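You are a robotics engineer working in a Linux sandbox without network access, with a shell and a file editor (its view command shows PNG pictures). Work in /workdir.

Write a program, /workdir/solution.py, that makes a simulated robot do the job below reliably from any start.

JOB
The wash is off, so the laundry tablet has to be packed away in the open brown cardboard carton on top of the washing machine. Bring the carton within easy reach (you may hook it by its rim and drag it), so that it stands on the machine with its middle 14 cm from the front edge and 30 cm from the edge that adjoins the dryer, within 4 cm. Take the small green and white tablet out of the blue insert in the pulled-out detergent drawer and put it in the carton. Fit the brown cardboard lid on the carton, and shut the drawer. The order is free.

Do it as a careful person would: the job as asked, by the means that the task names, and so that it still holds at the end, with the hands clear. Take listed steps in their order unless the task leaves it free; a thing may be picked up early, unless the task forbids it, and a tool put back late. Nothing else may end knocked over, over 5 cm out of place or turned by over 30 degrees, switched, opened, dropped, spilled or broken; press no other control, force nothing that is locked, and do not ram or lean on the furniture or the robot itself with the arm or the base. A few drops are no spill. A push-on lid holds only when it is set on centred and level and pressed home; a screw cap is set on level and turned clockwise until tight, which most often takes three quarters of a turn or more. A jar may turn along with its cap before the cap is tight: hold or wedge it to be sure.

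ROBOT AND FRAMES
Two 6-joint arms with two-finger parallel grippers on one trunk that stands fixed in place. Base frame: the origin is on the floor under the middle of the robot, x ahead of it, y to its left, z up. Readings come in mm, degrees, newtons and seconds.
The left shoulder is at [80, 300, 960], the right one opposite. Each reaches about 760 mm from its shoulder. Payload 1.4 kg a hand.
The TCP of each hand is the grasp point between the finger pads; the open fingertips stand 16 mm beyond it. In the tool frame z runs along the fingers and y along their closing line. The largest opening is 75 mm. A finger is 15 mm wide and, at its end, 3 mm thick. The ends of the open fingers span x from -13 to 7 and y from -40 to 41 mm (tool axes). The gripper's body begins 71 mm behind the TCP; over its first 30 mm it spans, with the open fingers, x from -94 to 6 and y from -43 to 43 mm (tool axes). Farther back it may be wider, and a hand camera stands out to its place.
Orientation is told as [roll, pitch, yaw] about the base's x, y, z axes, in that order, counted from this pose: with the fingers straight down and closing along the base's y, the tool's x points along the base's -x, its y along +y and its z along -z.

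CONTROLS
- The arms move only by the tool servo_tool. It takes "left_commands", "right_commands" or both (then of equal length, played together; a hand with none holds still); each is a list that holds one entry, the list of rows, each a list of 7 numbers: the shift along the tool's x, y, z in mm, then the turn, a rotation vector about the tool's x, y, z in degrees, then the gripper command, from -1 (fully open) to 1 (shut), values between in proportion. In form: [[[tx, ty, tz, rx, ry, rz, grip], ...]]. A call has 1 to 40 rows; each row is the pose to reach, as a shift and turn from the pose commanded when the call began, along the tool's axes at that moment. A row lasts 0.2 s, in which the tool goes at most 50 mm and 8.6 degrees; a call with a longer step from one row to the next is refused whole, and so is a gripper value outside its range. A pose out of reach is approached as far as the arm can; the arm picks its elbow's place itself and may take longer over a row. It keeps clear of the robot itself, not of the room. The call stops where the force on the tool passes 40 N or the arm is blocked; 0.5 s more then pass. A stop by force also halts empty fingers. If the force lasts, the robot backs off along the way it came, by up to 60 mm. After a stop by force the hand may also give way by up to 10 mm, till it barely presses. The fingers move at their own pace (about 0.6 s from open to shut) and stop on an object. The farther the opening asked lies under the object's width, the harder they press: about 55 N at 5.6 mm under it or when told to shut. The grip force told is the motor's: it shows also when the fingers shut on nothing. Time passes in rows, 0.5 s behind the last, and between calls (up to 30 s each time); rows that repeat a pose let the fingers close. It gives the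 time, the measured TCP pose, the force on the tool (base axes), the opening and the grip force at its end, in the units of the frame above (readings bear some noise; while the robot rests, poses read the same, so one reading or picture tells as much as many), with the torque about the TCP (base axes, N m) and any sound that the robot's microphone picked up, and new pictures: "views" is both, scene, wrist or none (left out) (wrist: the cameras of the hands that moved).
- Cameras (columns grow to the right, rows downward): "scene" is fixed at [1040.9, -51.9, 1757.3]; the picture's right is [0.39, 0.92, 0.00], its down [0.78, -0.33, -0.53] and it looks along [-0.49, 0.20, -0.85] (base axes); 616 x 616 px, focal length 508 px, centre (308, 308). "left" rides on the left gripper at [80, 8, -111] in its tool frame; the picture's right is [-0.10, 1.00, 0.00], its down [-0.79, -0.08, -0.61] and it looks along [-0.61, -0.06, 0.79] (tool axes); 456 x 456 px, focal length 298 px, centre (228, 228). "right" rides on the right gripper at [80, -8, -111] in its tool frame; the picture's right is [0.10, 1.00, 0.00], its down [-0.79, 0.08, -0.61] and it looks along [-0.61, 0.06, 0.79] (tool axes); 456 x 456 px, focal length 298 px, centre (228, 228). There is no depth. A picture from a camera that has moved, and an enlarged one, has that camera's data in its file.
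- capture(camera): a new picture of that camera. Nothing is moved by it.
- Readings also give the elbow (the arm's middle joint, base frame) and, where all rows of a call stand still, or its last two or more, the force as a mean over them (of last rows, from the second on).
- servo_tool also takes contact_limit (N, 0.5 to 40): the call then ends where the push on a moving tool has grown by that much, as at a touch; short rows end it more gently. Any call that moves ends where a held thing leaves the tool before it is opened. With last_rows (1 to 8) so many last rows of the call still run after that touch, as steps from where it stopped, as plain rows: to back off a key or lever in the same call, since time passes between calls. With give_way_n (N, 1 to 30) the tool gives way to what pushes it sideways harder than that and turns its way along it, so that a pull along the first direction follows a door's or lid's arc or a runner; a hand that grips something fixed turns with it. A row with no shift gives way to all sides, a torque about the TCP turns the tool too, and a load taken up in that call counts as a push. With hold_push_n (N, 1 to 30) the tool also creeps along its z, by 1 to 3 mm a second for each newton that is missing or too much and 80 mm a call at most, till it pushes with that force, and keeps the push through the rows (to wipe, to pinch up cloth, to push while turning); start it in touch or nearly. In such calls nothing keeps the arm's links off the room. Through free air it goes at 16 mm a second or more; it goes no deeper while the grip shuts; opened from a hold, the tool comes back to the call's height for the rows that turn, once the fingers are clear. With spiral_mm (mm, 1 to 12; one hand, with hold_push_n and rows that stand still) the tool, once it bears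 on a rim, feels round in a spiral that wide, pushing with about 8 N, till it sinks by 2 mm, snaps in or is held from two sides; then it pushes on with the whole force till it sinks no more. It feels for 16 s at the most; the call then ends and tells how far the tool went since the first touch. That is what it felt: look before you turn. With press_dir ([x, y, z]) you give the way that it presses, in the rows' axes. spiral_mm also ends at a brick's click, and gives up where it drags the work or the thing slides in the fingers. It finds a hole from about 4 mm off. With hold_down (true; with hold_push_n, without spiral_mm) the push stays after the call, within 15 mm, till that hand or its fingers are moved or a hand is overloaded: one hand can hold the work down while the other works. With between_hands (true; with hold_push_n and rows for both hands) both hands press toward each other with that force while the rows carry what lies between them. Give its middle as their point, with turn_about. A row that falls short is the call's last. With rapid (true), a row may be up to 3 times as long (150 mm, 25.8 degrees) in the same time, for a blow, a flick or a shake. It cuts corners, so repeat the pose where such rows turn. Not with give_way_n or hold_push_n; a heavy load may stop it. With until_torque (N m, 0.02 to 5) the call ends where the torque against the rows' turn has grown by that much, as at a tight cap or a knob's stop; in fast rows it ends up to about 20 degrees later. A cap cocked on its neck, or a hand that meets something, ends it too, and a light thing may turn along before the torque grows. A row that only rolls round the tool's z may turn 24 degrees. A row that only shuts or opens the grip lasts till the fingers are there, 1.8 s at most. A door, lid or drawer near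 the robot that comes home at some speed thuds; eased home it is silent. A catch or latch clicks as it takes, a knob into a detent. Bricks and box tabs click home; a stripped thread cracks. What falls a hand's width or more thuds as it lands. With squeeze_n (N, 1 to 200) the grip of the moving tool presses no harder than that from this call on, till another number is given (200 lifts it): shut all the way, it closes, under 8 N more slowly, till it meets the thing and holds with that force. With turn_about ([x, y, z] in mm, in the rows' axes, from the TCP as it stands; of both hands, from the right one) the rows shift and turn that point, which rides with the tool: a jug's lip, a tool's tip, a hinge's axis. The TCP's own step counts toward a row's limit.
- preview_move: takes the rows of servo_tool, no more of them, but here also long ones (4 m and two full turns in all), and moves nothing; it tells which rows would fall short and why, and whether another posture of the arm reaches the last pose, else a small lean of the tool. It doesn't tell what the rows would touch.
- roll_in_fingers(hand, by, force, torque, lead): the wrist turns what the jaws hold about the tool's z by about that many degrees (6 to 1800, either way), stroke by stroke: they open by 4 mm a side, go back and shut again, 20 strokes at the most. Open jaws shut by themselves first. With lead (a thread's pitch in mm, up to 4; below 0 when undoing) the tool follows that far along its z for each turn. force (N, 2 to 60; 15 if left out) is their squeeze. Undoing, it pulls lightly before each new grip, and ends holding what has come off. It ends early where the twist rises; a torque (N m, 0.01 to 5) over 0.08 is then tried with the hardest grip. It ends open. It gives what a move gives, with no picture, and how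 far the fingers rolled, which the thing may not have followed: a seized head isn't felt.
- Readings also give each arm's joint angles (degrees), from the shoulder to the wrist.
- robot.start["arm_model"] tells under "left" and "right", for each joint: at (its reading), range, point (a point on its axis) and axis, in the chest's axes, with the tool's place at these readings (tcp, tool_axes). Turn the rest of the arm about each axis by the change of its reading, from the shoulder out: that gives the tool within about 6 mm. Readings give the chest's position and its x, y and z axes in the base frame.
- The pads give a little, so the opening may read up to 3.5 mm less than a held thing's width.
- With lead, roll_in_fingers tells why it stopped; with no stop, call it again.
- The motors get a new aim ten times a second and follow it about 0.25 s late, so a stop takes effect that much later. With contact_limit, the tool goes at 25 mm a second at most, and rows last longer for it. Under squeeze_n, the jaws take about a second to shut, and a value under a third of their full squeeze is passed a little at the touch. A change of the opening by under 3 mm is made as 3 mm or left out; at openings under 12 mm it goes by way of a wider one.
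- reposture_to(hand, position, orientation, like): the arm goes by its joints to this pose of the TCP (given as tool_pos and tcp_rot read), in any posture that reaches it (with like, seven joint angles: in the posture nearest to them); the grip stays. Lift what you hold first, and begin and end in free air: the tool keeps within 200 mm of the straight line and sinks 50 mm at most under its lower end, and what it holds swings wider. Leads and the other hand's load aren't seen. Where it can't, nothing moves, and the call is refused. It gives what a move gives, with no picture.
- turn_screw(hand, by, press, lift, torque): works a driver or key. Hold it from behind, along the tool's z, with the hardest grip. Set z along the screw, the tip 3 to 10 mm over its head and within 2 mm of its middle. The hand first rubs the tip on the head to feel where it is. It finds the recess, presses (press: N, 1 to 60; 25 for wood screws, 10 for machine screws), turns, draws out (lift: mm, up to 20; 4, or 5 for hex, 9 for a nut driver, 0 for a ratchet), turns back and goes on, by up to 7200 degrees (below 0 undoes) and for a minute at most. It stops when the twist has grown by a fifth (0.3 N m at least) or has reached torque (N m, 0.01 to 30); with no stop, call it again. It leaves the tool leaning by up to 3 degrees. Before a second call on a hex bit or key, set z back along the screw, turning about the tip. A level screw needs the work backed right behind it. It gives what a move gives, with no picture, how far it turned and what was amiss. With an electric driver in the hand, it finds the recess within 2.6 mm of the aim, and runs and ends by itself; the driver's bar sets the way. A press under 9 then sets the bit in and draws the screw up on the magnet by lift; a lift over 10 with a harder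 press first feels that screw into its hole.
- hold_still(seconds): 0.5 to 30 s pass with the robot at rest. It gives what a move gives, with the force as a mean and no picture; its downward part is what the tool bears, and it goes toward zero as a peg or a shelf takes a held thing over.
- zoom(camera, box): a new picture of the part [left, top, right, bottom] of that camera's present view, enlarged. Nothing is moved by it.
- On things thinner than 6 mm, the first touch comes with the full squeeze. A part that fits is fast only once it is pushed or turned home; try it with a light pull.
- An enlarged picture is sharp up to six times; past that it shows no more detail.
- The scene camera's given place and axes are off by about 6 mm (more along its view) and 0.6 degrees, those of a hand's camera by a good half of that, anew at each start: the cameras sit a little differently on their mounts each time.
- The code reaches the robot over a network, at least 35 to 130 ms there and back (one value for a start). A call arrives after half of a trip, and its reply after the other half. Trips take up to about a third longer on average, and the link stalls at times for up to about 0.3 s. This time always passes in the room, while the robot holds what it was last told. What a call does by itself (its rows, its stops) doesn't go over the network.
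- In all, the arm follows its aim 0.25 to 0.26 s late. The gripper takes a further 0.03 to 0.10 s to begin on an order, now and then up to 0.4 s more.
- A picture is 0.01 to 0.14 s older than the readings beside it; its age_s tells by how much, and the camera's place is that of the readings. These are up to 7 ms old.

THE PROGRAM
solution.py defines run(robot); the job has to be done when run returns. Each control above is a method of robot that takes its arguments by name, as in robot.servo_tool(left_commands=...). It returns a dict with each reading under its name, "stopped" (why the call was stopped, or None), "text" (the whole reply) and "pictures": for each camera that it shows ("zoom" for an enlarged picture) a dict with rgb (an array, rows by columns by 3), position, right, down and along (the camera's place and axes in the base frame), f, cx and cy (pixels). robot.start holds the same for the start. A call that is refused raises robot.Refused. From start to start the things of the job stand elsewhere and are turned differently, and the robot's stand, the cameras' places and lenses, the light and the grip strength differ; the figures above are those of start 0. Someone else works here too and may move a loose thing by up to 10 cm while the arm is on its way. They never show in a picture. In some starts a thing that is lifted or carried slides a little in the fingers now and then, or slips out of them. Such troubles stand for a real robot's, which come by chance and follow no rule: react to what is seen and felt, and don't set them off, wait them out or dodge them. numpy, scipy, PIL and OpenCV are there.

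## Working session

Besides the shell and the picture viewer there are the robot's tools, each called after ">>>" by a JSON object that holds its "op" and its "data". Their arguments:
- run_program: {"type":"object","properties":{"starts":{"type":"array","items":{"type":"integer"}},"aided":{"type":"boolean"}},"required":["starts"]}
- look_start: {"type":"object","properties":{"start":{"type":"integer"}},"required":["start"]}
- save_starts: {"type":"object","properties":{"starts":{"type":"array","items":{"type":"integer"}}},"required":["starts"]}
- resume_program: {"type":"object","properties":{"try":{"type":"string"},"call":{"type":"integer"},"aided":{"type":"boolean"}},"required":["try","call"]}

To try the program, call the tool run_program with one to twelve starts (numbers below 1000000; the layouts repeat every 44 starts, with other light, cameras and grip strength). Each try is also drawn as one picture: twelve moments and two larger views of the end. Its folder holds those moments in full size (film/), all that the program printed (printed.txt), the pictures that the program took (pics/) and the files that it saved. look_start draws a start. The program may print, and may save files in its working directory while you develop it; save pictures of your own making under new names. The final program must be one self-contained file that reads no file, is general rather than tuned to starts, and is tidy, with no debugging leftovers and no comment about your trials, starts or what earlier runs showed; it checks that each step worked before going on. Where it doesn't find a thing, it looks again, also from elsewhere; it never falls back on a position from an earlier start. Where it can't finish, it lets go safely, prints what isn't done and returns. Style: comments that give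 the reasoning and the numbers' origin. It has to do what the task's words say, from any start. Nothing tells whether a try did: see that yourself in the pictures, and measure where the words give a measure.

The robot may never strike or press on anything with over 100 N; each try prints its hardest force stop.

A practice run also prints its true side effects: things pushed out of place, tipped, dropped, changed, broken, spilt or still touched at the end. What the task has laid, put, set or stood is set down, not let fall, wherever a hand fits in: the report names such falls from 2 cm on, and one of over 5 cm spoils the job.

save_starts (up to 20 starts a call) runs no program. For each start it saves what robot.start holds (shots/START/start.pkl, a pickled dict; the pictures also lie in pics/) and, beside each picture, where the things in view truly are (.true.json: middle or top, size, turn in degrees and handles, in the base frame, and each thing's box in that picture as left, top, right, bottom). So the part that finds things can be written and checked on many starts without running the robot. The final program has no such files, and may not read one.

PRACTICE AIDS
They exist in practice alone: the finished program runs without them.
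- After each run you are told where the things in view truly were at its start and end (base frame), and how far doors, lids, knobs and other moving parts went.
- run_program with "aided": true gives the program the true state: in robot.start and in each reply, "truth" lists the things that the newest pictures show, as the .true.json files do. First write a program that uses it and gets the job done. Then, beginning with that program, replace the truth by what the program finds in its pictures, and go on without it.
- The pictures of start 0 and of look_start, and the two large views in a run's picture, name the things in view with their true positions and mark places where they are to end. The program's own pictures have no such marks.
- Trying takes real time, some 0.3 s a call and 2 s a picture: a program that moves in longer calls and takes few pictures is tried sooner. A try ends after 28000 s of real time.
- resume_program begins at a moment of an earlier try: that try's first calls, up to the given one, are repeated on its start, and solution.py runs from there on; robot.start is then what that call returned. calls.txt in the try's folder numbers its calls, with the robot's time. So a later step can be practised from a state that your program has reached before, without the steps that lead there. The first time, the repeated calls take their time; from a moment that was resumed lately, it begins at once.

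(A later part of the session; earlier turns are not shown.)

```bash
cd /workdir; mkdir -p dev; cat > dev/tab.py <<'E'
import pickle,json,sys
import numpy as np
for i in range(60):
    try: s=pickle.load(open(f'shots/{i}/start.pkl','rb'))
    except Exception as e: continue
    T={t['name']:t for t in json.load(open(f'shots/{i}/pics/000_scene.true.json'))['things']}
    def g(n):
        t=T.get(n)
        if not t: return '--'
        c=t.get('centre',t.get('top'))
        return '%s %s %s'%([int(x) for x in c],[int(x) for x in t.get('size',[])],t.get('yaw',t.get('now')))
    p=s['pictures']['scene']
    print(i,'cam',p['position'].round(0),p['along'].round(2),p['f'],'L',s['left_tool_pos'],'R',s['right_tool_pos'])
    print('    box',g('keepsake box'),'lid',g('keepsake box lid'),'top',g('washing machine top'))
    print('    tab',g('laundry tablet'),'ins',g('detergent insert'),'dr',g('washing machine detergent drawer'),'soap',g('laundry soap bar'),[n for n in T if n not in('keepsake box','keepsake box lid','washing machine top','laundry tablet','detergent insert','washing machine detergent drawer','laundry soap bar','washing machine programme dial','washing machine start key','washing machine power key')])
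E
python3 dev/tab.py
```

```text
0 cam [1041.  -52. 1757.] [-0.49  0.2  -0.85] 507.7 L [495.6, 297.3, 884.2] R [397.2, -299.5, 884.2]
    box [744, 394, 898] [192, 132, 96] -14.0 lid [388, 355, 862] [200, 140, 25] -89.0 top [590, 260, 850] [360, 520] -90.0
    tab [404, -58, 754] [40, 28, 18] -90.0 ins [404, -58, 766] [110, 110, 50] 0.0 dr [404, -83, 763] [] 170.0 soap [810, 206, 864] [80, 52, 28] -90.0 []
1 cam [ 490. -450. 1746.] [ 0.04  0.63 -0.78] 675.3 L [305.6, 301.0, 884.2] R [397.0, -299.8, 884.1]
    box [743, 327, 898] [192, 132, 96] 96.0 lid [467, 380, 862] [200, 140, 25] -34.0 top [640, 310, 850] [360, 520] -90.0
    tab [454, -8, 754] [40, 28, 18] -90.0 ins [454, -8, 766] [110, 110, 50] 0.0 dr [454, -33, 763] [] 170.0 soap -- []
2 cam [1274. -254. 1601.] [-0.66  0.29 -0.69] 660.9 L [396.6, 300.3, 885.3] R [395.9, -302.9, 884.1]
    box [775, 249, 898] [192, 132, 96] 143.0 lid [519, 307, 862] [200, 140, 25] 105.0 top [740, 210, 850] [360, 520] -90.0
    tab [554, -108, 754] [40, 28, 18] -90.0 ins [554, -108, 766] [110, 110, 50] 0.0 dr [554, -133, 763] [] 170.0 soap -- []
3 cam [ 888. -564. 1503.] [-0.45  0.72 -0.53] 670.2 L [307.7, 298.0, 885.3] R [398.0, -299.0, 884.2]
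    box [672, 358, 898] [192, 132, 96] 8.0 lid [392, 199, 862] [200, 140, 25] 73.0 top [590, 260, 850] [360, 520] -90.0
    tab [404, -58, 754] [40, 28, 18] -90.0 ins [404, -58, 766] [110, 110, 50] 0.0 dr [404, -83, 763] [] 170.0 soap -- []
4 cam [1350.  144. 2046.] [-0.54  0.02 -0.84] 846.2 L [397.8, 300.1, 884.7] R [396.5, -300.1, 883.9]
    box [715, 324, 898] [192, 132, 96] -65.0 lid [496, 405, 862] [200, 140, 25] -97.0 top [690, 260, 850] [360, 520] -90.0
    tab [504, -58, 754] [40, 28, 18] -90.0 ins [504, -58, 766] [110, 110, 50] 0.0 dr [504, -83, 763] [] 170.0 soap -- []
5 cam [ 502.  390. 1833.] [ 0.12 -0.55 -0.83] 544.9 L [398.1, 301.1, 886.2] R [240.7, -605.3, 885.5]
    box [740, -496, 898] [192, 132, 96] -141.0 lid [874, -246, 862] [200, 140, 25] 175.0 top [686, -318, 850] [360, 520] 135.0
    tab [593, 38, 754] [40, 28, 18] 135.0 ins [593, 38, 766] [110, 110, 50] -135.0 dr [575, 56, 763] [] 170.0 soap [493, -436, 864] [80, 52, 28] 135.0 ['tumble dryer programme dial', 'tumble dryer cord', 'tumble dryer door', 'tumble dryer plug', 'washing machine cord']
6 cam [ 863. -579. 1497.] [-0.4   0.75 -0.53] 603.6 L [376.0, 407.0, 888.7] R [396.9, -299.6, 884.1]
    box [732, 395, 898] [192, 132, 96] -19.0 lid [411, 251, 862] [200, 140, 25] 13.0 top [590, 260, 850] [360, 520] -90.0
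    tab [404, -58, 754] [40, 28, 18] -90.0 ins [404, -58, 766] [110, 110, 50] 0.0 dr [404, -83, 763] [] 170.0 soap -- []
7 cam [1160.  244. 1750.] [-0.56 -0.01 -0.83] 782.3 L [397.9, 298.5, 885.6] R [397.8, -300.5, 884.2]
    box [746, 403, 898] [192, 132, 96] 6.0 lid [440, 443, 862] [200, 140, 25] 61.0 top [640, 310, 850] [360, 520] -90.0
    tab [454, -8, 754] [40, 28, 18] -90.0 ins [454, -8, 766] [110, 110, 50] 0.0 dr [454, -33, 763] [] 170.0 soap [818, 210, 864] [80, 52, 28] -90.0 []
8 cam [1228. -277. 1504.] [-0.7   0.45 -0.55] 703.3 L [306.1, 302.4, 884.2] R [399.3, -301.4, 884.1]
    box [609, 443, 898] [192, 132, 96] -94.0 lid [424, 397, 862] [200, 140, 25] -78.0 top [640, 310, 850] [360, 520] -90.0
    tab [454, -8, 754] [40, 28, 18] -90.0 ins [454, -8, 766] [110, 110, 50] 0.0 dr [454, -33, 763] [] 170.0 soap -- []
9 cam [1168. -337. 1606.] [-0.57  0.52 -0.64] 776.0 L [307.0, 300.6, 884.7] R [397.6, -299.7, 884.2]
    box [769, 377, 898] [192, 132, 96] -8.0 lid [476, 352, 862] [200, 140, 25] 175.0 top --
    tab [504, 42, 754] [40, 28, 18] -90.0 ins [504, 42, 766] [110, 110, 50] 0.0 dr [504, 17, 763] [] 170.0 soap -- []
10 cam [1176. -334. 1562.] [-0.64  0.46 -0.61] 790.0 L [306.2, 302.3, 884.4] R [397.6, -303.3, 884.2]
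    box [689, 288, 898] [192, 132, 96] 56.0 lid [429, 412, 862] [200, 140, 25] 74.0 top [640, 310, 850] [360, 520] -90.0
    tab [454, -8, 754] [40, 28, 18] -90.0 ins [454, -8, 766] [110, 110, 50] 0.0 dr [454, -33, 763] [] 170.0 soap -- []
11 cam [1236.  328. 1589.] [-0.7  -0.09 -0.71] 706.1 L [397.3, 303.1, 897.9] R [398.0, -302.8, 884.3]
    box [702, 428, 898] [192, 132, 96] 163.0 lid [463, 410, 862] [200, 140, 25] -167.0 top [640, 310, 850] [360, 520] -90.0
    tab [454, -8, 754] [40, 28, 18] -90.0 ins [454, -8, 766] [110, 110, 50] 0.0 dr [454, -33, 763] [] 170.0 soap [805, 210, 864] [80, 52, 28] -90.0 []
12 cam [ 864. -574. 1456.] [-0.43  0.75 -0.51] 633.8 L [484.1, 200.0, 884.4] R [396.6, -300.9, 883.9]
    box [640, 379, 898] [192, 132, 96] -146.0 lid [384, 288, 862] [200, 140, 25] 104.0 top [590, 260, 850] [360, 520] -90.0
    tab [404, -58, 754] [40, 28, 18] -90.0 ins [404, -58, 766] [110, 110, 50] 0.0 dr [404, -83, 763] [] 170.0 soap [810, 134, 864] [80, 52, 28] -90.0 ['washing machine door']
13 cam [1186. -100. 1637.] [-0.61  0.18 -0.77] 644.5 L [397.7, 297.8, 885.6] R [398.5, -297.4, 884.3]
    box [758, 208, 898] [192, 132, 96] 20.0 lid [509, 178, 862] [200, 140, 25] 46.0 top [690, 210, 850] [360, 520] -90.0
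    tab [504, -108, 754] [40, 28, 18] -90.0 ins [504, -108, 766] [110, 110, 50] 0.0 dr [504, -133, 763] [] 170.0 soap -- []
14 cam [1091.  385. 1568.] [-0.5  -0.63 -0.6 ] 660.6 L [395.9, 298.6, 886.5] R [305.9, -299.8, 884.0]
    box [615, -346, 898] [192, 132, 96] -158.0 lid [741, -141, 862] [200, 140, 25] 161.0 top [686, -318, 850] [360, 520] 135.0
    tab [593, 38, 754] [40, 28, 18] 135.0 ins [593, 38, 766] [110, 110, 50] -135.0 dr [575, 56, 763] [] 170.0 soap [400, -343, 864] [80, 52, 28] 135.0 []
15 cam [ -67. -543. 1849.] [ 0.43  0.28 -0.86] 679.5 L [398.8, 298.8, 885.1] R [243.3, -600.2, 885.9]
    box [588, -461, 898] [192, 132, 96] 132.0 lid [718, -112, 862] [200, 140, 25] 103.0 top [686, -318, 850] [360, 520] 135.0
    tab [593, 38, 754] [40, 28, 18] 135.0 ins [593, 38, 766] [110, 110, 50] -135.0 dr [575, 56, 763] [] 170.0 soap [403, -346, 864] [80, 52, 28] 135.0 ['tumble dryer programme dial', 'tumble dryer cord', 'tumble dryer door']
16 cam [ 956. -449. 1635.] [-0.42  0.58 -0.69] 606.9 L [397.0, 300.9, 884.8] R [396.0, -300.3, 884.3]
    box [783, 331, 898] [192, 132, 96] -178.0 lid [467, 133, 862] [200, 140, 25] -136.0 top [640, 210, 850] [360, 520] -90.0
    tab [454, -108, 754] [40, 28, 18] -90.0 ins [454, -108, 766] [110, 110, 50] 0.0 dr [454, -133, 763] [] 170.0 soap -- []
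17 cam [1256. -191. 1468.] [-0.73  0.36 -0.58] 644.8 L [397.7, 301.9, 885.1] R [397.4, -301.2, 883.6]
    box [714, 377, 898] [192, 132, 96] 9.0 lid [494, 332, 862] [200, 140, 25] 96.0 top [640, 210, 850] [360, 520] -90.0
    tab [454, -108, 754] [40, 28, 18] -90.0 ins [454, -108, 766] [110, 110, 50] 0.0 dr [454, -133, 763] [] 170.0 soap -- []
18 cam [1272.  120. 1665.] [-0.69  0.21 -0.69] 779.6 L [191.2, 628.0, 889.6] R [398.3, -299.2, 884.2]
    box [660, 563, 898] [192, 132, 96] 127.0 lid [384, 515, 862] [200, 140, 25] 84.0 top [590, 460, 850] [360, 520] -90.0
    tab [404, 142, 754] [40, 28, 18] -90.0 ins -- dr [404, 117, 763] [] 170.0 soap -- []
19 cam [1327.  424. 1572.] [-0.78 -0.03 -0.63] 802.3 L [189.8, 625.2, 892.5] R [397.2, -297.5, 884.2]
    box [669, 567, 898] [192, 132, 96] 147.0 lid [375, 565, 862] [200, 140, 25] -73.0 top [590, 460, 850] [360, 520] -90.0
    tab [404, 142, 754] [40, 28, 18] -90.0 ins -- dr [404, 117, 763] [] 170.0 soap -- []
20 cam [1264. -136. 1500.] [-0.73  0.37 -0.57] 779.8 L [305.6, 297.8, 885.2] R [398.2, -300.5, 884.7]
    box [741, 379, 898] [192, 132, 96] 8.0 lid [453, 229, 862] [200, 140, 25] 100.0 top --
    tab [404, 42, 754] [40, 28, 18] -90.0 ins [404, 42, 766] [110, 110, 50] 0.0 dr [404, 17, 763] [] 170.0 soap -- []
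21 cam [1158.  405. 1834.] [-0.66  0.13 -0.74] 706.1 L [397.6, 302.6, 885.0] R [396.9, -302.3, 884.2]
    box [389, 895, 898] [192, 132, 96] 133.0 lid [281, 613, 862] [200, 140, 25] -15.0 top [375, 672, 850] [360, 520] -45.0
    tab [468, 315, 754] [40, 28, 18] -45.0 ins [468, 315, 766] [110, 110, 50] 45.0 dr [486, 297, 763] [] 170.0 soap -- ['washing machine door']
22 cam [1353.  257. 1546.] [-0.8   0.11 -0.59] 773.7 L [191.0, 627.2, 890.0] R [395.6, -298.7, 883.9]
    box [627, 595, 898] [192, 132, 96] 35.0 lid [381, 530, 862] [200, 140, 25] -86.0 top [590, 460, 850] [360, 520] -90.0
    tab [404, 142, 754] [40, 28, 18] -90.0 ins -- dr [404, 117, 763] [] 170.0 soap -- []
23 cam [1302.  277. 1538.] [-0.78  0.05 -0.63] 722.6 L [399.4, 300.5, 885.4] R [397.6, -297.6, 884.0]
    box [712, 526, 898] [192, 132, 96] -88.0 lid [387, 458, 862] [200, 140, 25] -135.0 top [590, 360, 850] [360, 520] -90.0
    tab [404, 42, 754] [40, 28, 18] -90.0 ins [404, 42, 766] [110, 110, 50] 0.0 dr [404, 17, 763] [] 170.0 soap [810, 310, 864] [80, 52, 28] -90.0 []
24 cam [1289. -255. 1448.] [-0.78  0.36 -0.51] 570.5 L [307.1, 300.8, 885.6] R [398.9, -299.7, 884.3]
    box [717, 380, 898] [192, 132, 96] 148.0 lid [410, 389, 862] [200, 140, 25] -90.0 top [640, 310, 850] [360, 520] -90.0
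    tab [454, -8, 754] [40, 28, 18] -90.0 ins [454, -8, 766] [110, 110, 50] 0.0 dr [454, -33, 763] [] 170.0 soap -- []
25 cam [1264.  -97. 1556.] [-0.71  0.31 -0.63] 694.8 L [305.3, 302.2, 884.3] R [396.2, -301.3, 884.1]
    box [690, 427, 898] [192, 132, 96] 37.0 lid [440, 264, 862] [200, 140, 25] -166.0 top [640, 310, 850] [360, 520] -90.0
    tab [454, -8, 754] [40, 28, 18] -90.0 ins [454, -8, 766] [110, 110, 50] 0.0 dr [454, -33, 763] [] 170.0 soap -- []
26 cam [1225.  315. 1714.] [-0.58 -0.14 -0.8 ] 731.9 L [398.2, 302.7, 885.2] R [397.2, -303.4, 884.1]
    box [755, 302, 898] [192, 132, 96] 177.0 lid [531, 361, 862] [200, 140, 25] 71.0 top [740, 210, 850] [360, 520] -90.0
    tab [554, -108, 754] [40, 28, 18] -90.0 ins [554, -108, 766] [110, 110, 50] 0.0 dr [554, -133, 763] [] 170.0 soap -- []
27 cam [1205.  536. 1752.] [-0.72 -0.04 -0.69] 815.9 L [87.7, 642.6, 891.8] R [397.1, -302.2, 884.0]
    box [317, 736, 898] [192, 132, 96] 117.0 lid [214, 539, 862] [200, 140, 25] -54.0 top [375, 672, 850] [360, 520] -45.0
    tab [468, 315, 754] [40, 28, 18] -45.0 ins -- dr [486, 297, 763] [] 170.0 soap -- []
28 cam [1577.  238. 1684.] [-0.81 -0.05 -0.59] 846.2 L [305.9, 302.8, 885.0] R [396.4, -300.9, 884.1]
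    box [734, 385, 898] [192, 132, 96] -18.0 lid [417, 351, 862] [200, 140, 25] -63.0 top [590, 260, 850] [360, 520] -90.0
    tab [404, -58, 754] [40, 28, 18] -90.0 ins [404, -58, 766] [110, 110, 50] 0.0 dr [404, -83, 763] [] 170.0 soap -- []
29 cam [1126.  237. 1856.] [-0.65  0.21 -0.73] 839.8 L [398.8, 300.1, 886.5] R [398.3, -301.4, 884.5]
    box [316, 824, 898] [192, 132, 96] -67.0 lid [183, 644, 862] [200, 140, 25] 148.0 top [375, 672, 850] [360, 520] -45.0
    tab [468, 315, 754] [40, 28, 18] -45.0 ins [468, 315, 766] [110, 110, 50] 45.0 dr [486, 297, 763] [] 170.0 soap -- ['washing machine door']
30 cam [1127.  410. 1607.] [-0.64 -0.23 -0.73] 770.9 L [298.1, 243.3, 885.6] R [398.9, -303.0, 884.7]
    box [748, 348, 898] [192, 132, 96] -136.0 lid [405, 319, 862] [200, 140, 25] 146.0 top [590, 260, 850] [360, 520] -90.0
    tab [404, -58, 754] [40, 28, 18] -90.0 ins [404, -58, 766] [110, 110, 50] 0.0 dr [404, -83, 763] [] 170.0 soap -- []
31 cam [1247.  270. 1584.] [-0.72 -0.07 -0.69] 679.3 L [305.5, 300.4, 884.8] R [397.3, -300.6, 884.3]
    box [671, 347, 898] [192, 132, 96] -3.0 lid [435, 365, 862] [200, 140, 25] -162.0 top [640, 310, 850] [360, 520] -90.0
    tab [454, -8, 754] [40, 28, 18] -90.0 ins [454, -8, 766] [110, 110, 50] 0.0 dr [454, -33, 763] [] 170.0 soap -- []
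32 cam [1096.  132. 1707.] [-0.55  0.03 -0.83] 650.2 L [398.0, 300.5, 885.7] R [397.2, -303.2, 884.5]
    box [681, 357, 898] [192, 132, 96] 37.0 lid [445, 108, 862] [200, 140, 25] 46.0 top [640, 210, 850] [360, 520] -90.0
    tab [454, -108, 754] [40, 28, 18] -90.0 ins [454, -108, 766] [110, 110, 50] 0.0 dr [454, -133, 763] [] 170.0 soap -- []
33 cam [1008.  347. 1709.] [-0.53 -0.13 -0.84] 724.3 L [306.5, 299.2, 885.4] R [397.6, -299.5, 884.5]
    box [676, 278, 898] [192, 132, 96] 102.0 lid [479, 400, 862] [200, 140, 25] -101.0 top --
    tab [404, -58, 754] [40, 28, 18] -90.0 ins [404, -58, 766] [110, 110, 50] 0.0 dr [404, -83, 763] [] 170.0 soap -- []
34 cam [1249.  222. 1596.] [-0.73  0.07 -0.69] 722.7 L [396.6, 302.6, 885.6] R [397.9, -300.1, 884.1]
    box [661, 484, 898] [192, 132, 96] 152.0 lid [376, 467, 862] [200, 140, 25] 175.0 top [590, 360, 850] [360, 520] -90.0
    tab [404, 42, 754] [40, 28, 18] -90.0 ins [404, 42, 766] [110, 110, 50] 0.0 dr [404, 17, 763] [] 170.0 soap [751, 260, 864] [80, 52, 28] -90.0 []
35 cam [1044.  323. 1739.] [-0.51 -0.15 -0.85] 739.8 L [305.1, 301.1, 884.8] R [397.2, -303.3, 884.2]
    box [696, 227, 898] [192, 132, 96] 102.0 lid [455, 358, 862] [200, 140, 25] -24.0 top [640, 210, 850] [360, 520] -90.0
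    tab [454, -108, 754] [40, 28, 18] -90.0 ins [454, -108, 766] [110, 110, 50] 0.0 dr [454, -133, 763] [] 170.0 soap -- []
36 cam [1193.  272. 1601.] [-0.68 -0.12 -0.73] 779.8 L [301.9, 300.2, 890.3] R [397.5, -299.3, 884.4]
    box [767, 321, 898] [192, 132, 96] -149.0 lid [430, 269, 862] [200, 140, 25] 47.0 top [590, 260, 850] [360, 520] -90.0
    tab [404, -58, 754] [40, 28, 18] -90.0 ins [404, -58, 766] [110, 110, 50] 0.0 dr [404, -83, 763] [] 170.0 soap -- []
37 cam [1054. -369. 1584.] [-0.56  0.49 -0.66] 643.3 L [398.6, 303.5, 885.2] R [397.2, -302.8, 884.0]
    box [642, 373, 898] [192, 132, 96] 90.0 lid [470, 73, 862] [200, 140, 25] 147.0 top [640, 210, 850] [360, 520] -90.0
    tab [454, -108, 754] [40, 28, 18] -90.0 ins [454, -108, 766] [110, 110, 50] 0.0 dr [454, -133, 763] [] 170.0 soap -- []
38 cam [1248. -294. 1435.] [-0.74  0.42 -0.53] 530.9 L [302.7, 299.9, 886.5] R [392.9, -300.6, 884.3]
    box [766, 364, 898] [192, 132, 96] 11.0 lid [460, 246, 862] [200, 140, 25] -6.0 top [640, 210, 850] [360, 520] -90.0
    tab [454, -108, 754] [40, 28, 18] -90.0 ins [454, -108, 766] [110, 110, 50] 0.0 dr [454, -133, 763] [] 170.0 soap -- []
39 cam [1188. -311. 1510.] [-0.71  0.37 -0.6 ] 643.9 L [305.4, 302.1, 885.0] R [396.7, -302.7, 884.3]
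    box [656, 290, 898] [192, 132, 96] -145.0 lid [443, 269, 862] [200, 140, 25] -96.0 top --
    tab [454, -58, 754] [40, 28, 18] -90.0 ins [454, -58, 766] [110, 110, 50] 0.0 dr [454, -83, 763] [] 170.0 soap -- []
40 cam [1363.   76. 1514.] [-0.78  0.1  -0.62] 681.3 L [395.8, 297.5, 886.0] R [399.4, -298.2, 884.3]
    box [758, 370, 898] [192, 132, 96] 42.0 lid [483, 342, 862] [200, 140, 25] -78.0 top [690, 260, 850] [360, 520] -90.0
    tab [504, -58, 754] [40, 28, 18] -90.0 ins [504, -58, 766] [110, 110, 50] 0.0 dr [504, -83, 763] [] 170.0 soap -- []
41 cam [1442.  189. 1905.] [-0.64 -0.04 -0.77] 846.2 L [397.2, 297.1, 885.8] R [398.2, -301.5, 884.7]
    box [734, 314, 898] [192, 132, 96] -97.0 lid [523, 265, 862] [200, 140, 25] -98.0 top [690, 210, 850] [360, 520] -90.0
    tab [504, -108, 754] [40, 28, 18] -90.0 ins [504, -108, 766] [110, 110, 50] 0.0 dr [504, -133, 763] [] 170.0 soap -- []
42 cam [1212. -104. 1624.] [-0.63  0.32 -0.71] 715.6 L [308.6, 302.7, 885.2] R [396.8, -303.3, 884.2]
    box [781, 365, 898] [192, 132, 96] 129.0 lid [467, 371, 862] [200, 140, 25] -38.0 top [640, 310, 850] [360, 520] -90.0
    tab [454, -8, 754] [40, 28, 18] -90.0 ins [454, -8, 766] [110, 110, 50] 0.0 dr [454, -33, 763] [] 170.0 soap -- []
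43 cam [1369.  153. 1480.] [-0.82  0.07 -0.57] 660.6 L [397.4, 298.7, 885.6] R [398.0, -301.1, 884.2]
    box [735, 449, 898] [192, 132, 96] 51.0 lid [442, 432, 862] [200, 140, 25] -22.0 top [640, 310, 850] [360, 520] -90.0
    tab [454, -8, 754] [40, 28, 18] -90.0 ins [454, -8, 766] [110, 110, 50] 0.0 dr [454, -33, 763] [] 170.0 soap -- []
44 cam [1293. -119. 1996.] [-0.56  0.18 -0.81] 761.5 L [496.2, 299.2, 884.9] R [397.3, -300.9, 884.1]
    box [744, 394, 898] [192, 132, 96] -14.0 lid [388, 355, 862] [200, 140, 25] -89.0 top [590, 260, 850] [360, 520] -90.0
    tab [404, -58, 754] [40, 28, 18] -90.0 ins [404, -58, 766] [110, 110, 50] 0.0 dr [404, -83, 763] [] 170.0 soap [810, 206, 864] [80, 52, 28] -90.0 []
45 cam [1077. -770. 1780.] [-0.43  0.67 -0.6 ] 846.2 L [305.9, 300.2, 884.7] R [396.7, -300.6, 884.3]
    box [743, 327, 898] [192, 132, 96] 96.0 lid [467, 380, 862] [200, 140, 25] -34.0 top [640, 310, 850] [360, 520] -90.0
    tab [454, -8, 754] [40, 28, 18] -90.0 ins [454, -8, 766] [110, 110, 50] 0.0 dr [454, -33, 763] [] 170.0 soap -- []
46 cam [1695. -152. 1687.] [-0.81  0.14 -0.58] 846.2 L [396.7, 299.0, 885.3] R [396.1, -299.7, 884.3]
    box [775, 249, 898] [192, 132, 96] 143.0 lid [519, 307, 862] [200, 140, 25] 105.0 top --
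    tab [554, -108, 754] [40, 28, 18] -90.0 ins [554, -108, 766] [110, 110, 50] 0.0 dr [554, -133, 763] [] 170.0 soap -- []
47 cam [1068. -243. 1625.] [-0.57  0.41 -0.71] 675.7 L [308.1, 297.8, 885.4] R [397.9, -298.7, 884.1]
    box [672, 358, 898] [192, 132, 96] 8.0 lid [392, 199, 862] [200, 140, 25] 73.0 top [590, 260, 850] [360, 520] -90.0
    tab [404, -58, 754] [40, 28, 18] -90.0 ins [404, -58, 766] [110, 110, 50] 0.0 dr [404, -83, 763] [] 170.0 soap -- []
48 cam [ 926. -556. 1571.] [-0.38  0.7  -0.6 ] 670.3 L [397.7, 297.8, 884.3] R [396.4, -301.3, 884.0]
    box [715, 324, 898] [192, 132, 96] -65.0 lid [496, 405, 862] [200, 140, 25] -97.0 top --
    tab [504, -58, 754] [40, 28, 18] -90.0 ins [504, -58, 766] [110, 110, 50] 0.0 dr [504, -83, 763] [] 170.0 soap -- []
49 cam [ 766.  606. 1523.] [-0.11 -0.82 -0.56] 642.0 L [397.9, 302.1, 886.0] R [240.8, -605.3, 885.7]
    box [740, -496, 898] [192, 132, 96] -141.0 lid [874, -246, 862] [200, 140, 25] 175.0 top [686, -318, 850] [360, 520] 135.0
    tab [593, 38, 754] [40, 28, 18] 135.0 ins [593, 38, 766] [110, 110, 50] -135.0 dr [575, 56, 763] [] 170.0 soap [493, -436, 864] [80, 52, 28] 135.0 ['tumble dryer programme dial', 'tumble dryer start key', 'tumble dryer cord', 'tumble dryer door', 'tumble dryer plug', 'washing machine cord']
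50 cam [ 953. -355. 1657.] [-0.45  0.53 -0.72] 589.9 L [376.2, 406.9, 888.7] R [396.6, -299.5, 884.1]
    box [732, 395, 898] [192, 132, 96] -19.0 lid [411, 251, 862] [200, 140, 25] 13.0 top [590, 260, 850] [360, 520] -90.0
    tab [404, -58, 754] [40, 28, 18] -90.0 ins [404, -58, 766] [110, 110, 50] 0.0 dr [404, -83, 763] [] 170.0 soap -- []
51 cam [1262.  323. 1634.] [-0.69 -0.07 -0.72] 775.2 L [397.9, 298.6, 885.5] R [397.8, -300.6, 884.1]
    box [746, 403, 898] [192, 132, 96] 6.0 lid [440, 443, 862] [200, 140, 25] 61.0 top [640, 310, 850] [360, 520] -90.0
    tab [454, -8, 754] [40, 28, 18] -90.0 ins [454, -8, 766] [110, 110, 50] 0.0 dr [454, -33, 763] [] 170.0 soap [818, 210, 864] [80, 52, 28] -90.0 []
52 cam [ 906. -529. 1564.] [-0.41  0.71 -0.57] 673.0 L [306.3, 299.3, 884.1] R [399.4, -301.3, 883.9]
    box [609, 443, 898] [192, 132, 96] -94.0 lid [424, 397, 862] [200, 140, 25] -78.0 top [640, 310, 850] [360, 520] -90.0
    tab [454, -8, 754] [40, 28, 18] -90.0 ins [454, -8, 766] [110, 110, 50] 0.0 dr [454, -33, 763] [] 170.0 soap -- []
53 cam [1058. -485. 1568.] [-0.48  0.67 -0.56] 743.2 L [306.4, 302.3, 884.6] R [397.6, -301.1, 884.1]
    box [769, 377, 898] [192, 132, 96] -8.0 lid [476, 352, 862] [200, 140, 25] 175.0 top --
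    tab [504, 42, 754] [40, 28, 18] -90.0 ins [504, 42, 766] [110, 110, 50] 0.0 dr [504, 17, 763] [] 170.0 soap -- []
54 cam [1105. -305. 1652.] [-0.57  0.43 -0.7 ] 789.4 L [306.1, 302.0, 884.5] R [397.8, -303.2, 884.2]
    box [689, 288, 898] [192, 132, 96] 56.0 lid [429, 412, 862] [200, 140, 25] 74.0 top [640, 310, 850] [360, 520] -90.0
    tab [454, -8, 754] [40, 28, 18] -90.0 ins [454, -8, 766] [110, 110, 50] 0.0 dr [454, -33, 763] [] 170.0 soap -- []
55 cam [1214.  151. 1651.] [-0.65  0.09 -0.75] 684.5 L [397.4, 298.5, 897.7] R [397.9, -301.0, 884.3]
    box [702, 428, 898] [192, 132, 96] 163.0 lid [463, 410, 862] [200, 140, 25] -167.0 top [640, 310, 850] [360, 520] -90.0
    tab [454, -8, 754] [40, 28, 18] -90.0 ins [454, -8, 766] [110, 110, 50] 0.0 dr [454, -33, 763] [] 170.0 soap [805, 210, 864] [80, 52, 28] -90.0 []
56 cam [1337.  354. 1881.] [-0.65 -0.12 -0.75] 846.2 L [483.4, 198.1, 884.2] R [396.6, -303.0, 884.1]
    box [640, 379, 898] [192, 132, 96] -146.0 lid [384, 288, 862] [200, 140, 25] 104.0 top [590, 260, 850] [360, 520] -90.0
    tab [404, -58, 754] [40, 28, 18] -90.0 ins [404, -58, 766] [110, 110, 50] 0.0 dr [404, -83, 763] [] 170.0 soap [810, 134, 864] [80, 52, 28] -90.0 ['washing machine door']
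57 cam [1265.  130. 1566.] [-0.7  -0.04 -0.71] 652.3 L [397.6, 301.6, 885.1] R [398.5, -297.6, 884.1]
    box [758, 208, 898] [192, 132, 96] 20.0 lid [509, 178, 862] [200, 140, 25] 46.0 top [690, 210, 850] [360, 520] -90.0
    tab [504, -108, 754] [40, 28, 18] -90.0 ins [504, -108, 766] [110, 110, 50] 0.0 dr [504, -133, 763] [] 170.0 soap -- []
58 cam [1014.  402. 1626.] [-0.41 -0.64 -0.65] 666.6 L [394.9, 303.3, 886.8] R [305.7, -299.7, 884.1]
    box [615, -346, 898] [192, 132, 96] -158.0 lid [741, -141, 862] [200, 140, 25] 161.0 top [686, -318, 850] [360, 520] 135.0
    tab [593, 38, 754] [40, 28, 18] 135.0 ins [593, 38, 766] [110, 110, 50] -135.0 dr [575, 56, 763] [] 170.0 soap [400, -343, 864] [80, 52, 28] 135.0 []
59 cam [-124. -739. 1706.] [ 0.5   0.44 -0.75] 756.4 L [399.0, 298.7, 885.1] R [243.3, -600.1, 886.1]
    box [588, -461, 898] [192, 132, 96] 132.0 lid [718, -112, 862] [200, 140, 25] 103.0 top [686, -318, 850] [360, 520] 135.0
    tab [593, 38, 754] [40, 28, 18] 135.0 ins [593, 38, 766] [110, 110, 50] -135.0 dr [575, 56, 763] [] 170.0 soap [403, -346, 864] [80, 52, 28] 135.0 ['tumble dryer programme dial', 'tumble dryer door']
```

```bash
cd /workdir; cat > dev/sheet.py <<'E'
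import pickle,sys
import numpy as np, cv2
from PIL import Image, ImageDraw
def sheet(ids,out,cam='scene',n=3,sz=616):
    ims=[]
    for i in ids:
        s=pickle.load(open(f'shots/{i}/start.pkl','rb'))
        im=Image.fromarray(s['pictures'][cam]['rgb']).resize((sz,sz))
        ImageDraw.Draw(im).text((5,5),str(i),fill=(255,0,0))
        ims.append(im)
    W=Image.new('RGB',(n*sz,((len(ims)+n-1)//n)*sz))
    for k,im in enumerate(ims): W.paste(im,((k%n)*sz,(k//n)*sz))
    W.save(out)
if __name__=='__main__':
    for k in range(4): sheet(range(k*12,k*12+12),f'dev/sheet{k}.png',n=4,sz=480)
E
python3 dev/sheet.py
```

```text
(no output)
```

View /workdir/dev/sheet0.png

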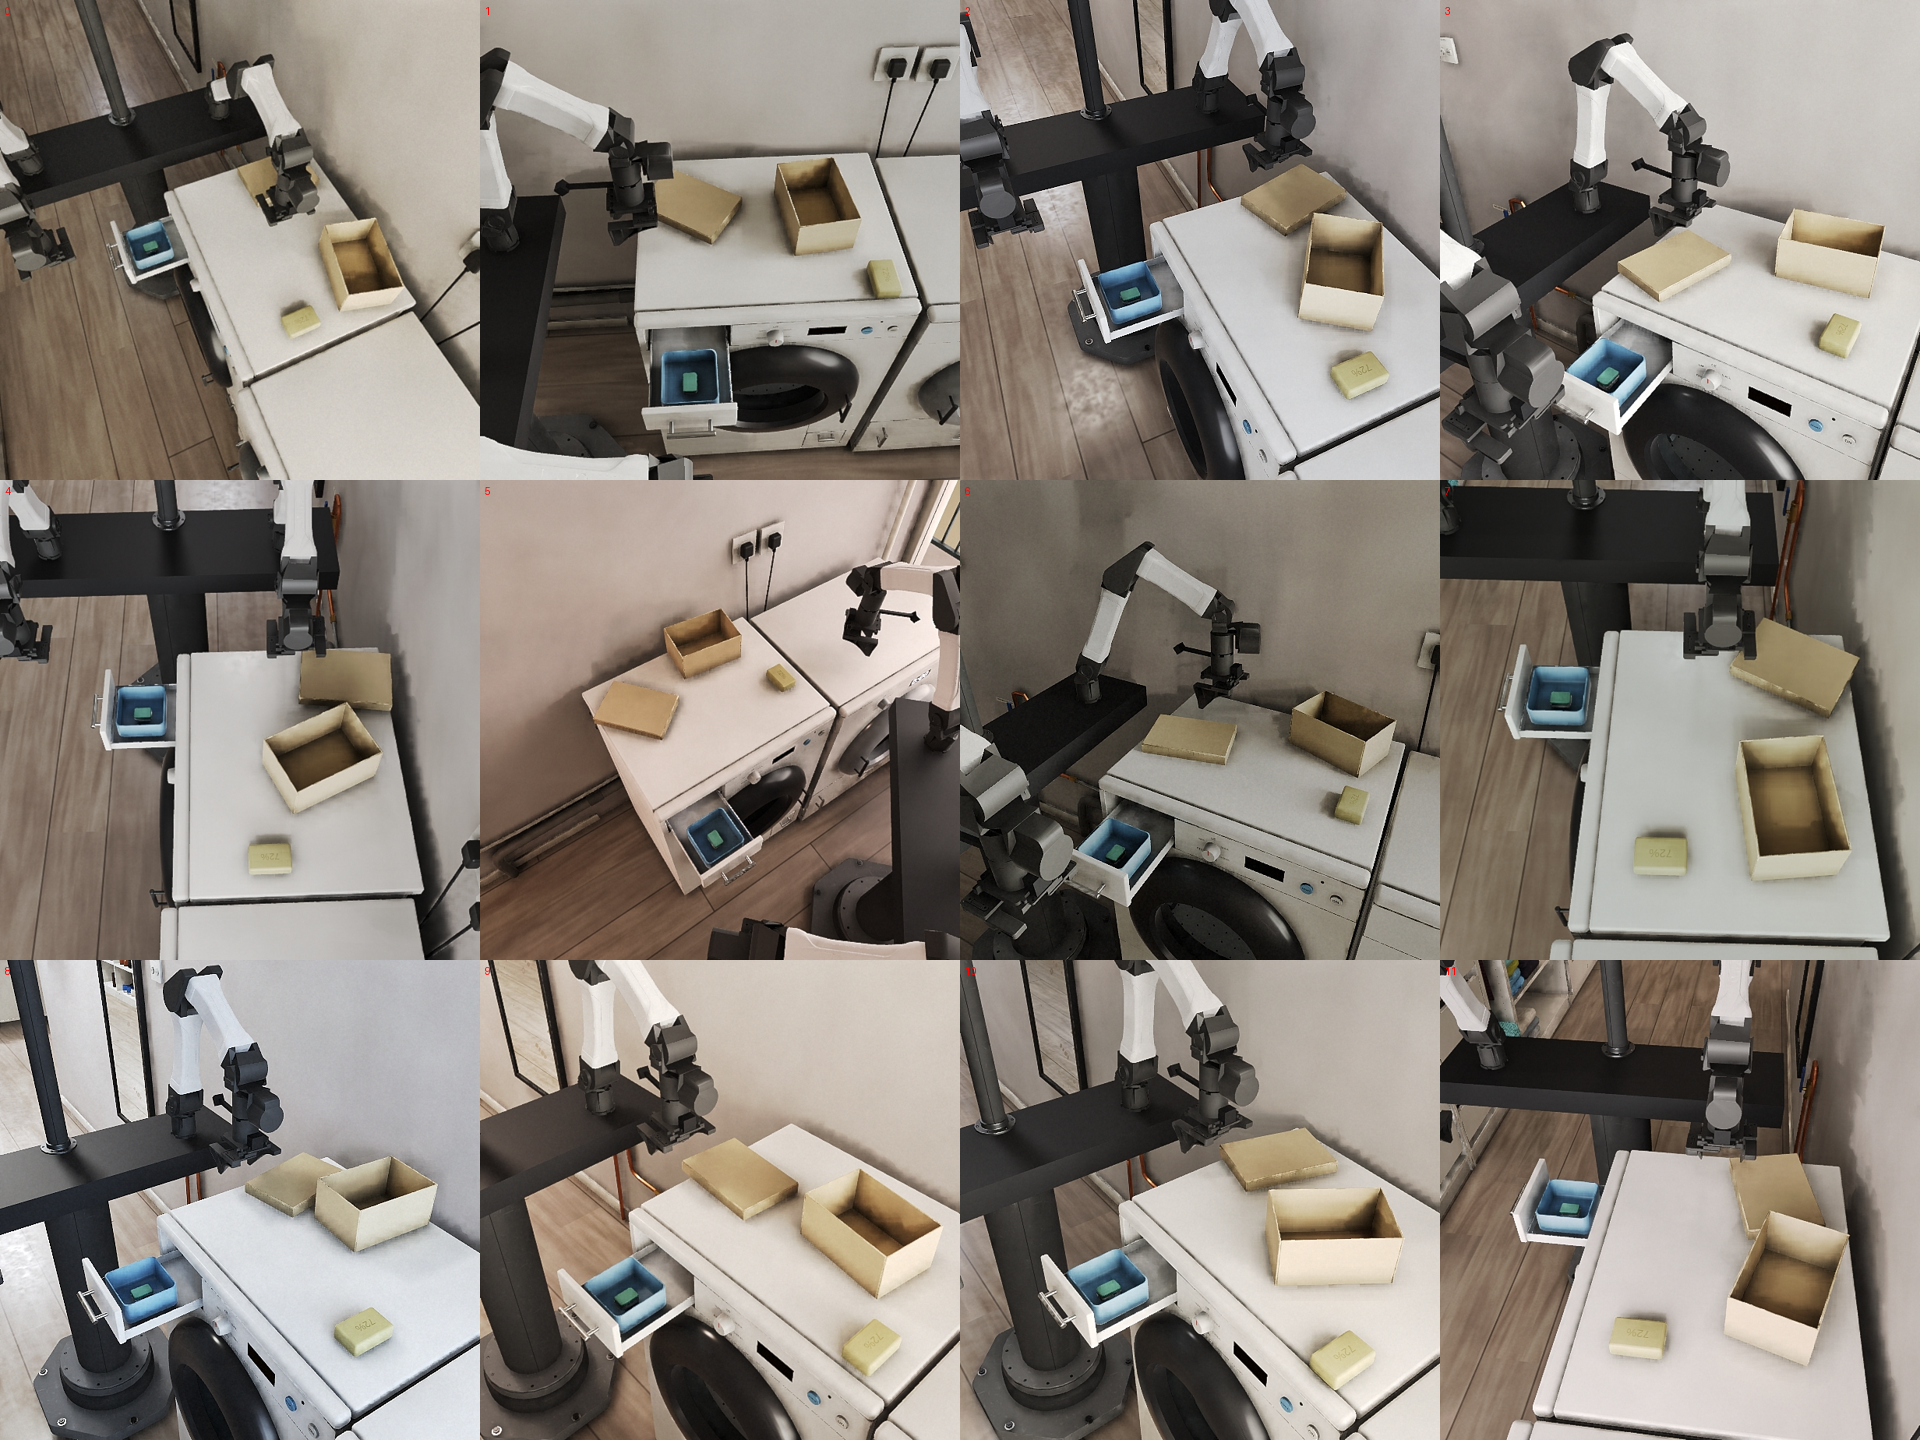

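View /workdir/dev/sheet1.png

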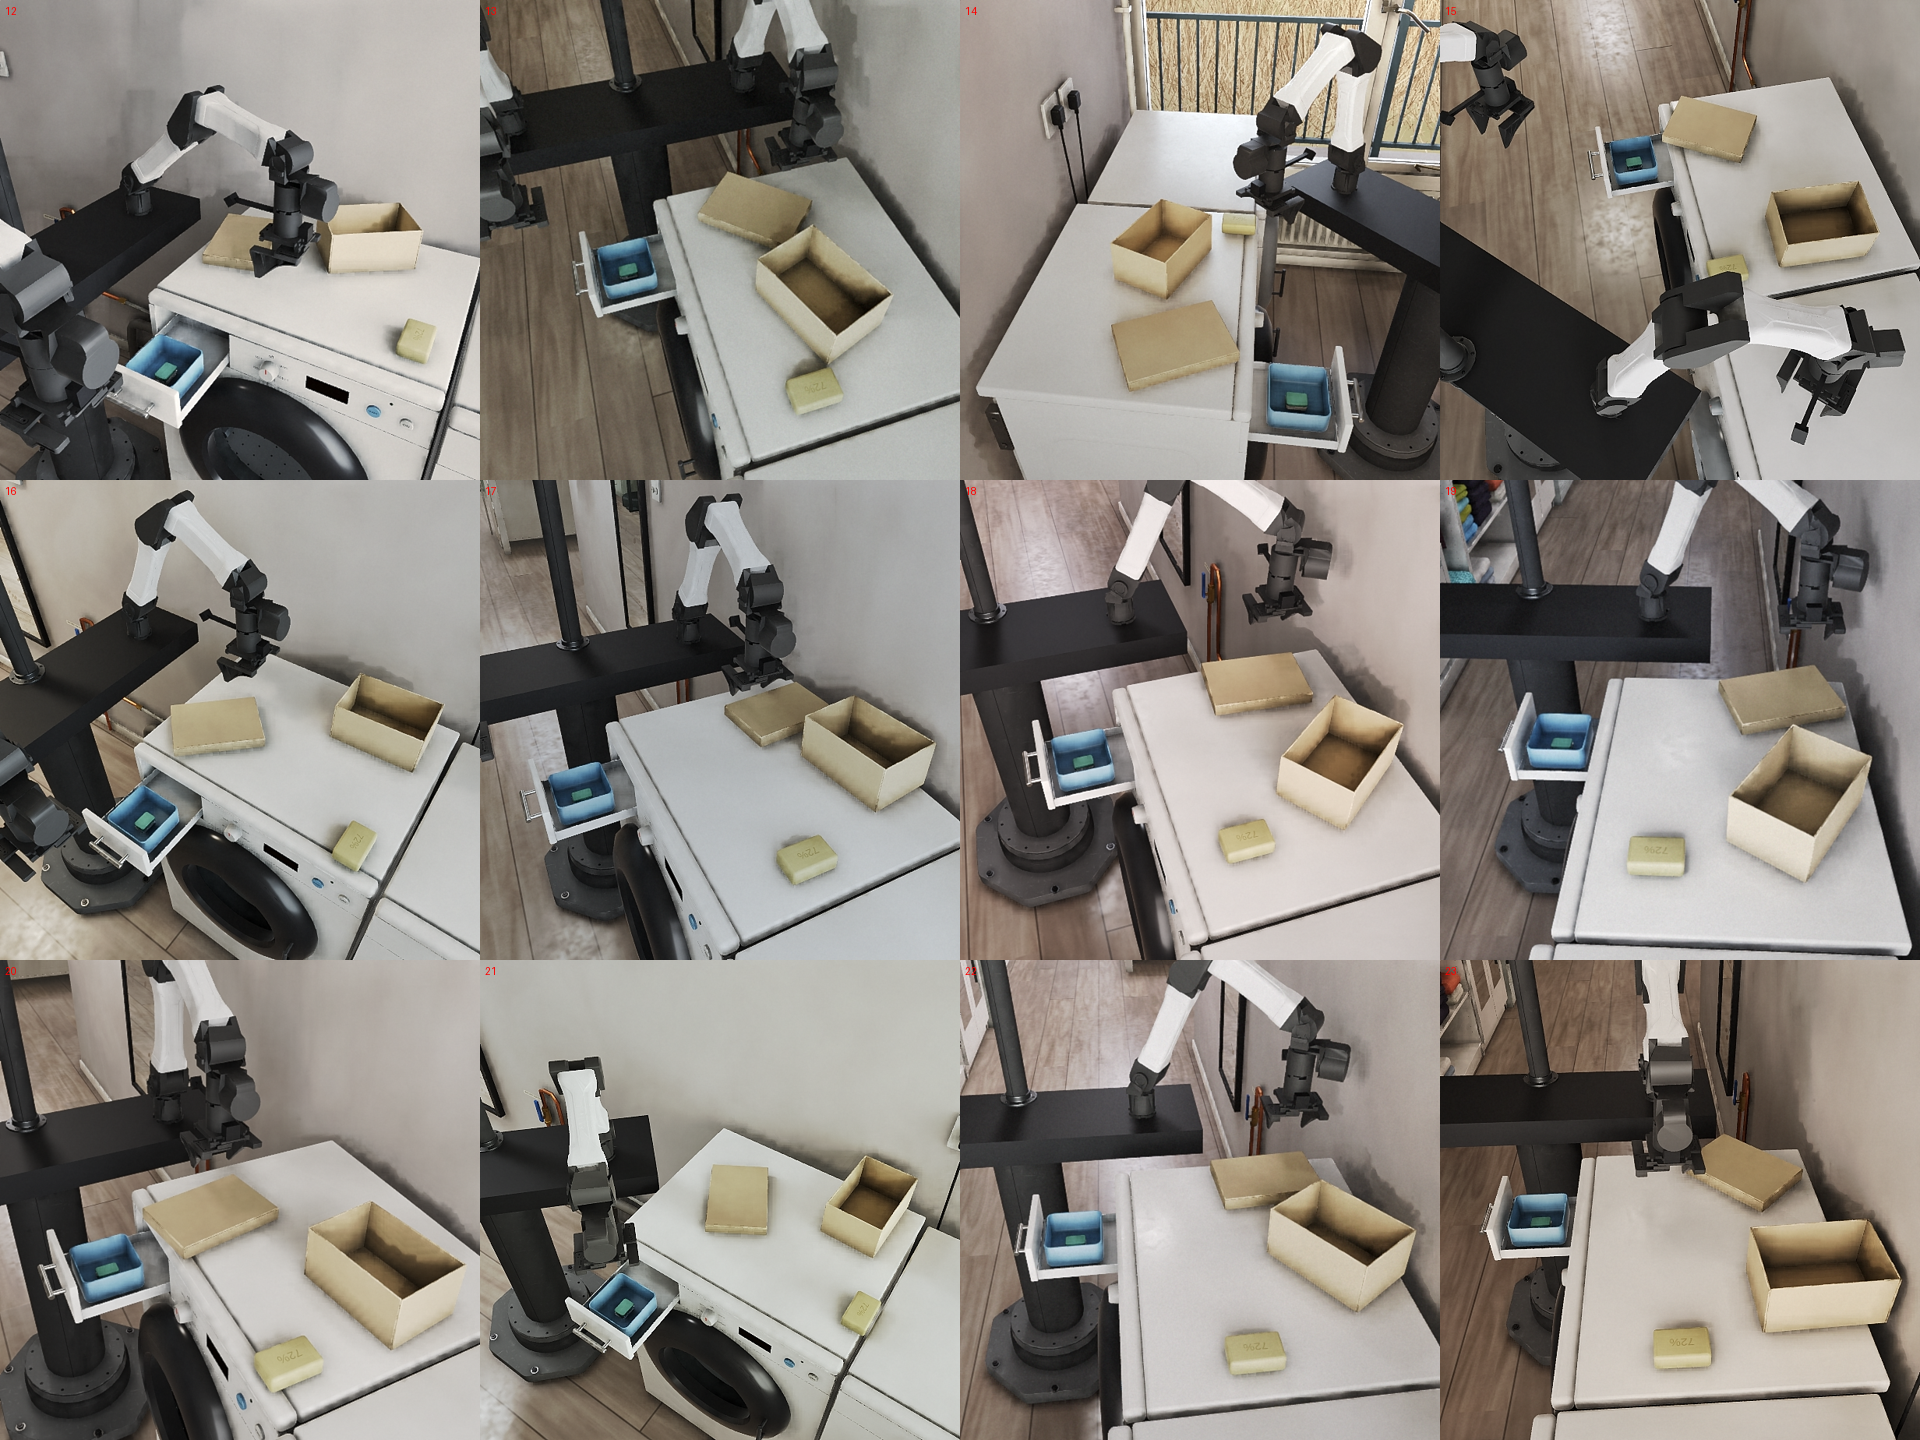

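```bash
cd /workdir; cat > dev/kin.py <<'E'
import numpy as np
from scipy.spatial.transform import Rotation as Rot
DOWN=np.diag([-1.,1.,-1.])
def rpy2R(r): return Rot.from_euler('xyz',r,degrees=True).as_matrix()@DOWN
def R2rpy(R): return Rot.from_matrix(R@DOWN).as_euler('xyz',degrees=True)
def rz(a): return Rot.from_euler('z',a,degrees=True).as_matrix()
def ry(a): return Rot.from_euler('y',a,degrees=True).as_matrix()
def rx(a): return Rot.from_euler('x',a,degrees=True).as_matrix()
def fk_model(m,q,chest=np.array([0,0,960.])):
    p=np.array(m['tcp'],float); R=np.array(m['tool_axes']).T
    for j in range(6,-1,-1):
        if j==2: continue
        a=np.array(m['axis'][j]); c=np.array(m['point'][j])
        Q=Rot.from_rotvec(a/np.linalg.norm(a)*np.radians(q[j]-m['at'][j])).as_matrix()
        p=c+Q@(p-c); R=Q@R
    return p+chest,R
def tool_R(az,dip,roll):
    "fingers along azimuth az, dip degrees below level, rolled about the fingers"
    return rz(az)@ry(dip-90)@DOWN@rz(roll)
def ik(side,p,R):
    s=1 if side=='left' else -1
    W=p-166.0*R[:,2]-44.6*R[:,0]
    d=W-np.array([60,300*s,960.])
    az=np.degrees(np.arctan2(d[1],d[0])); r=np.hypot(d[0],d[1])-20
    L=rz(-az)@R; z=L[:,2]
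    yaw=np.degrees(np.arcsin(np.clip(z[1],-1,1)))
    pitch=np.degrees(np.arctan2(z[0],z[2]))%360
    a=r-74.2*np.sin(np.radians(pitch)); b=d[2]-74.2*np.cos(np.radians(pitch))
    D=np.hypot(a,b); l1,l2=264.0,252.2
    c=(D*D-l1*l1-l2*l2)/(2*l1*l2)
    e=np.degrees(np.arccos(np.clip(c,-1,1)))
    q2=np.degrees(np.arctan2(a,b)-np.arctan2(l2*np.sin(np.radians(e)),l1+l2*np.cos(np.radians(e))))
    q4=e+13.77; q5=pitch-q2-q4
    M=(ry(pitch-180)@rx(yaw)@DOWN).T@L
    roll=np.degrees(np.arctan2(M[1,0],M[0,0]))
    return np.array([-s*az,q2,0,q4,q5,90+s*yaw,-s*roll]),D
if __name__=='__main__':
    import pickle
    s=pickle.load(open('/workdir/shots/0/start.pkl','rb'))
    rng=np.random.default_rng(0)
    for side in('left','right'):
        for k in range(3):
            q=np.array([rng.uniform(-60,60),rng.uniform(0,60),0,rng.uniform(40,120),rng.uniform(-50,50),rng.uniform(30,150),rng.uniform(-100,100)])
            p,R=fk_model(s['arm_model'][side],q)
            print(q.round(1),ik(side,p,R)[0].round(1))
E
python3 dev/kin.py
cat > solution.py <<'E'
import sys,pickle,os
sys.path.insert(0,'/workdir/dev')
import numpy as np
from kin import *
LOG=[]
def run(robot):
    print(os.getcwd(), os.path.exists('/workdir/dev'), dir(robot))
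    st=[robot.start]
    def call(name,**k):
        r=getattr(robot,name)(**k); LOG.append((name,k,r))
        if 'left_tool_pos' in r: st[0]=r
        return r
    def pose(h): return np.array(st[0][h+'_tool_pos']),rpy2R(st[0][h+'_tcp_rot'])
    def move(h,p,R,g=-1,views='none'):
        p0,R0=pose(h); d=R0.T@(np.array(p)-p0); w=np.degrees(Rot.from_matrix(R0.T@R).as_rotvec())
        n=int(max(np.linalg.norm(d)/35,np.linalg.norm(w)/7))+1
        rows=[[*(d*(i+1)/n),*(w*(i+1)/n),g] for i in range(n)]
        rows=[[float(x) for x in r] for r in rows]
        r=call('servo_tool',**{h+'_commands':[rows]},views=views)
        p1,R1=pose(h)
        print('move',h,np.round(p),'err',(p1-p).round(1),np.degrees(Rot.from_matrix(R1@R.T).as_rotvec()).round(1),r['stopped'],r[h+'_wrist_force'],r[h+'_joint angles'])
        return r
    r=call('zoom',camera='scene',box=[400,270,530,400]); print(r['text'],list(r),{k:v for k,v in r['pictures']['zoom'].items() if k!='rgb'})
    r=move('left',[450,300,1000],tool_R(0,90,0)); print(r['text'])
    r=move('left',[450,300,1000],tool_R(0,90,0),views='both')
    for p,R in [([420,250,1050],tool_R(0,90,0)),([560,300,1080],tool_R(0,60,0)),([600,250,1050],tool_R(-10,40,0)),([560,250,1000],tool_R(-10,40,90)),([500,200,1000],tool_R(20,30,90)),([500,250,1050],tool_R(0,60,0)),([560,250,1000],tool_R(-10,40,-90)),([450,200,1000],tool_R(0,90,0)),([404,-30,900],tool_R(-45,90,0))]:
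        move('left',p,R); move('left',p,R,views='both')
    r=call('zoom',camera='scene',box=[300,180,430,310])
    r=call('preview_move',left_commands=[[[0,0,-500,0,0,0,-1]]]); print(r)
    pickle.dump(LOG,open('log.pkl','wb'))
E
```

```text
[ 16.4  16.2   0.   43.3 -48.3 127.6  82.6] [ 16.3  16.    0.   43.6 -48.4 127.6  82.7]
[ 12.8  43.8   0.   83.5  43.5 127.9 -99.5] [ 12.8  43.8   0.   83.5  43.5 127.9 -99.4]
[ 42.9   2.    0.   98.4 -32.4 133.6   8.3] [ 42.9   2.    0.   98.3 -32.3 133.5   8.3]
[-24.   25.4   0.   42.3 -37.6 110.5  29.4] [-24.1  25.3   0.   42.4 -37.6 110.4  29.5]
[ 13.8  23.    0.  119.8  48.1 112.3  30.1] [ 13.8  23.1   0.  119.7  48.1 112.3  30. ]
[ 22.6  23.3   0.   50.8  22.1  93.  -38. ] [ 22.7  23.5   0.   50.5  22.3  93.1 -37.9]
```

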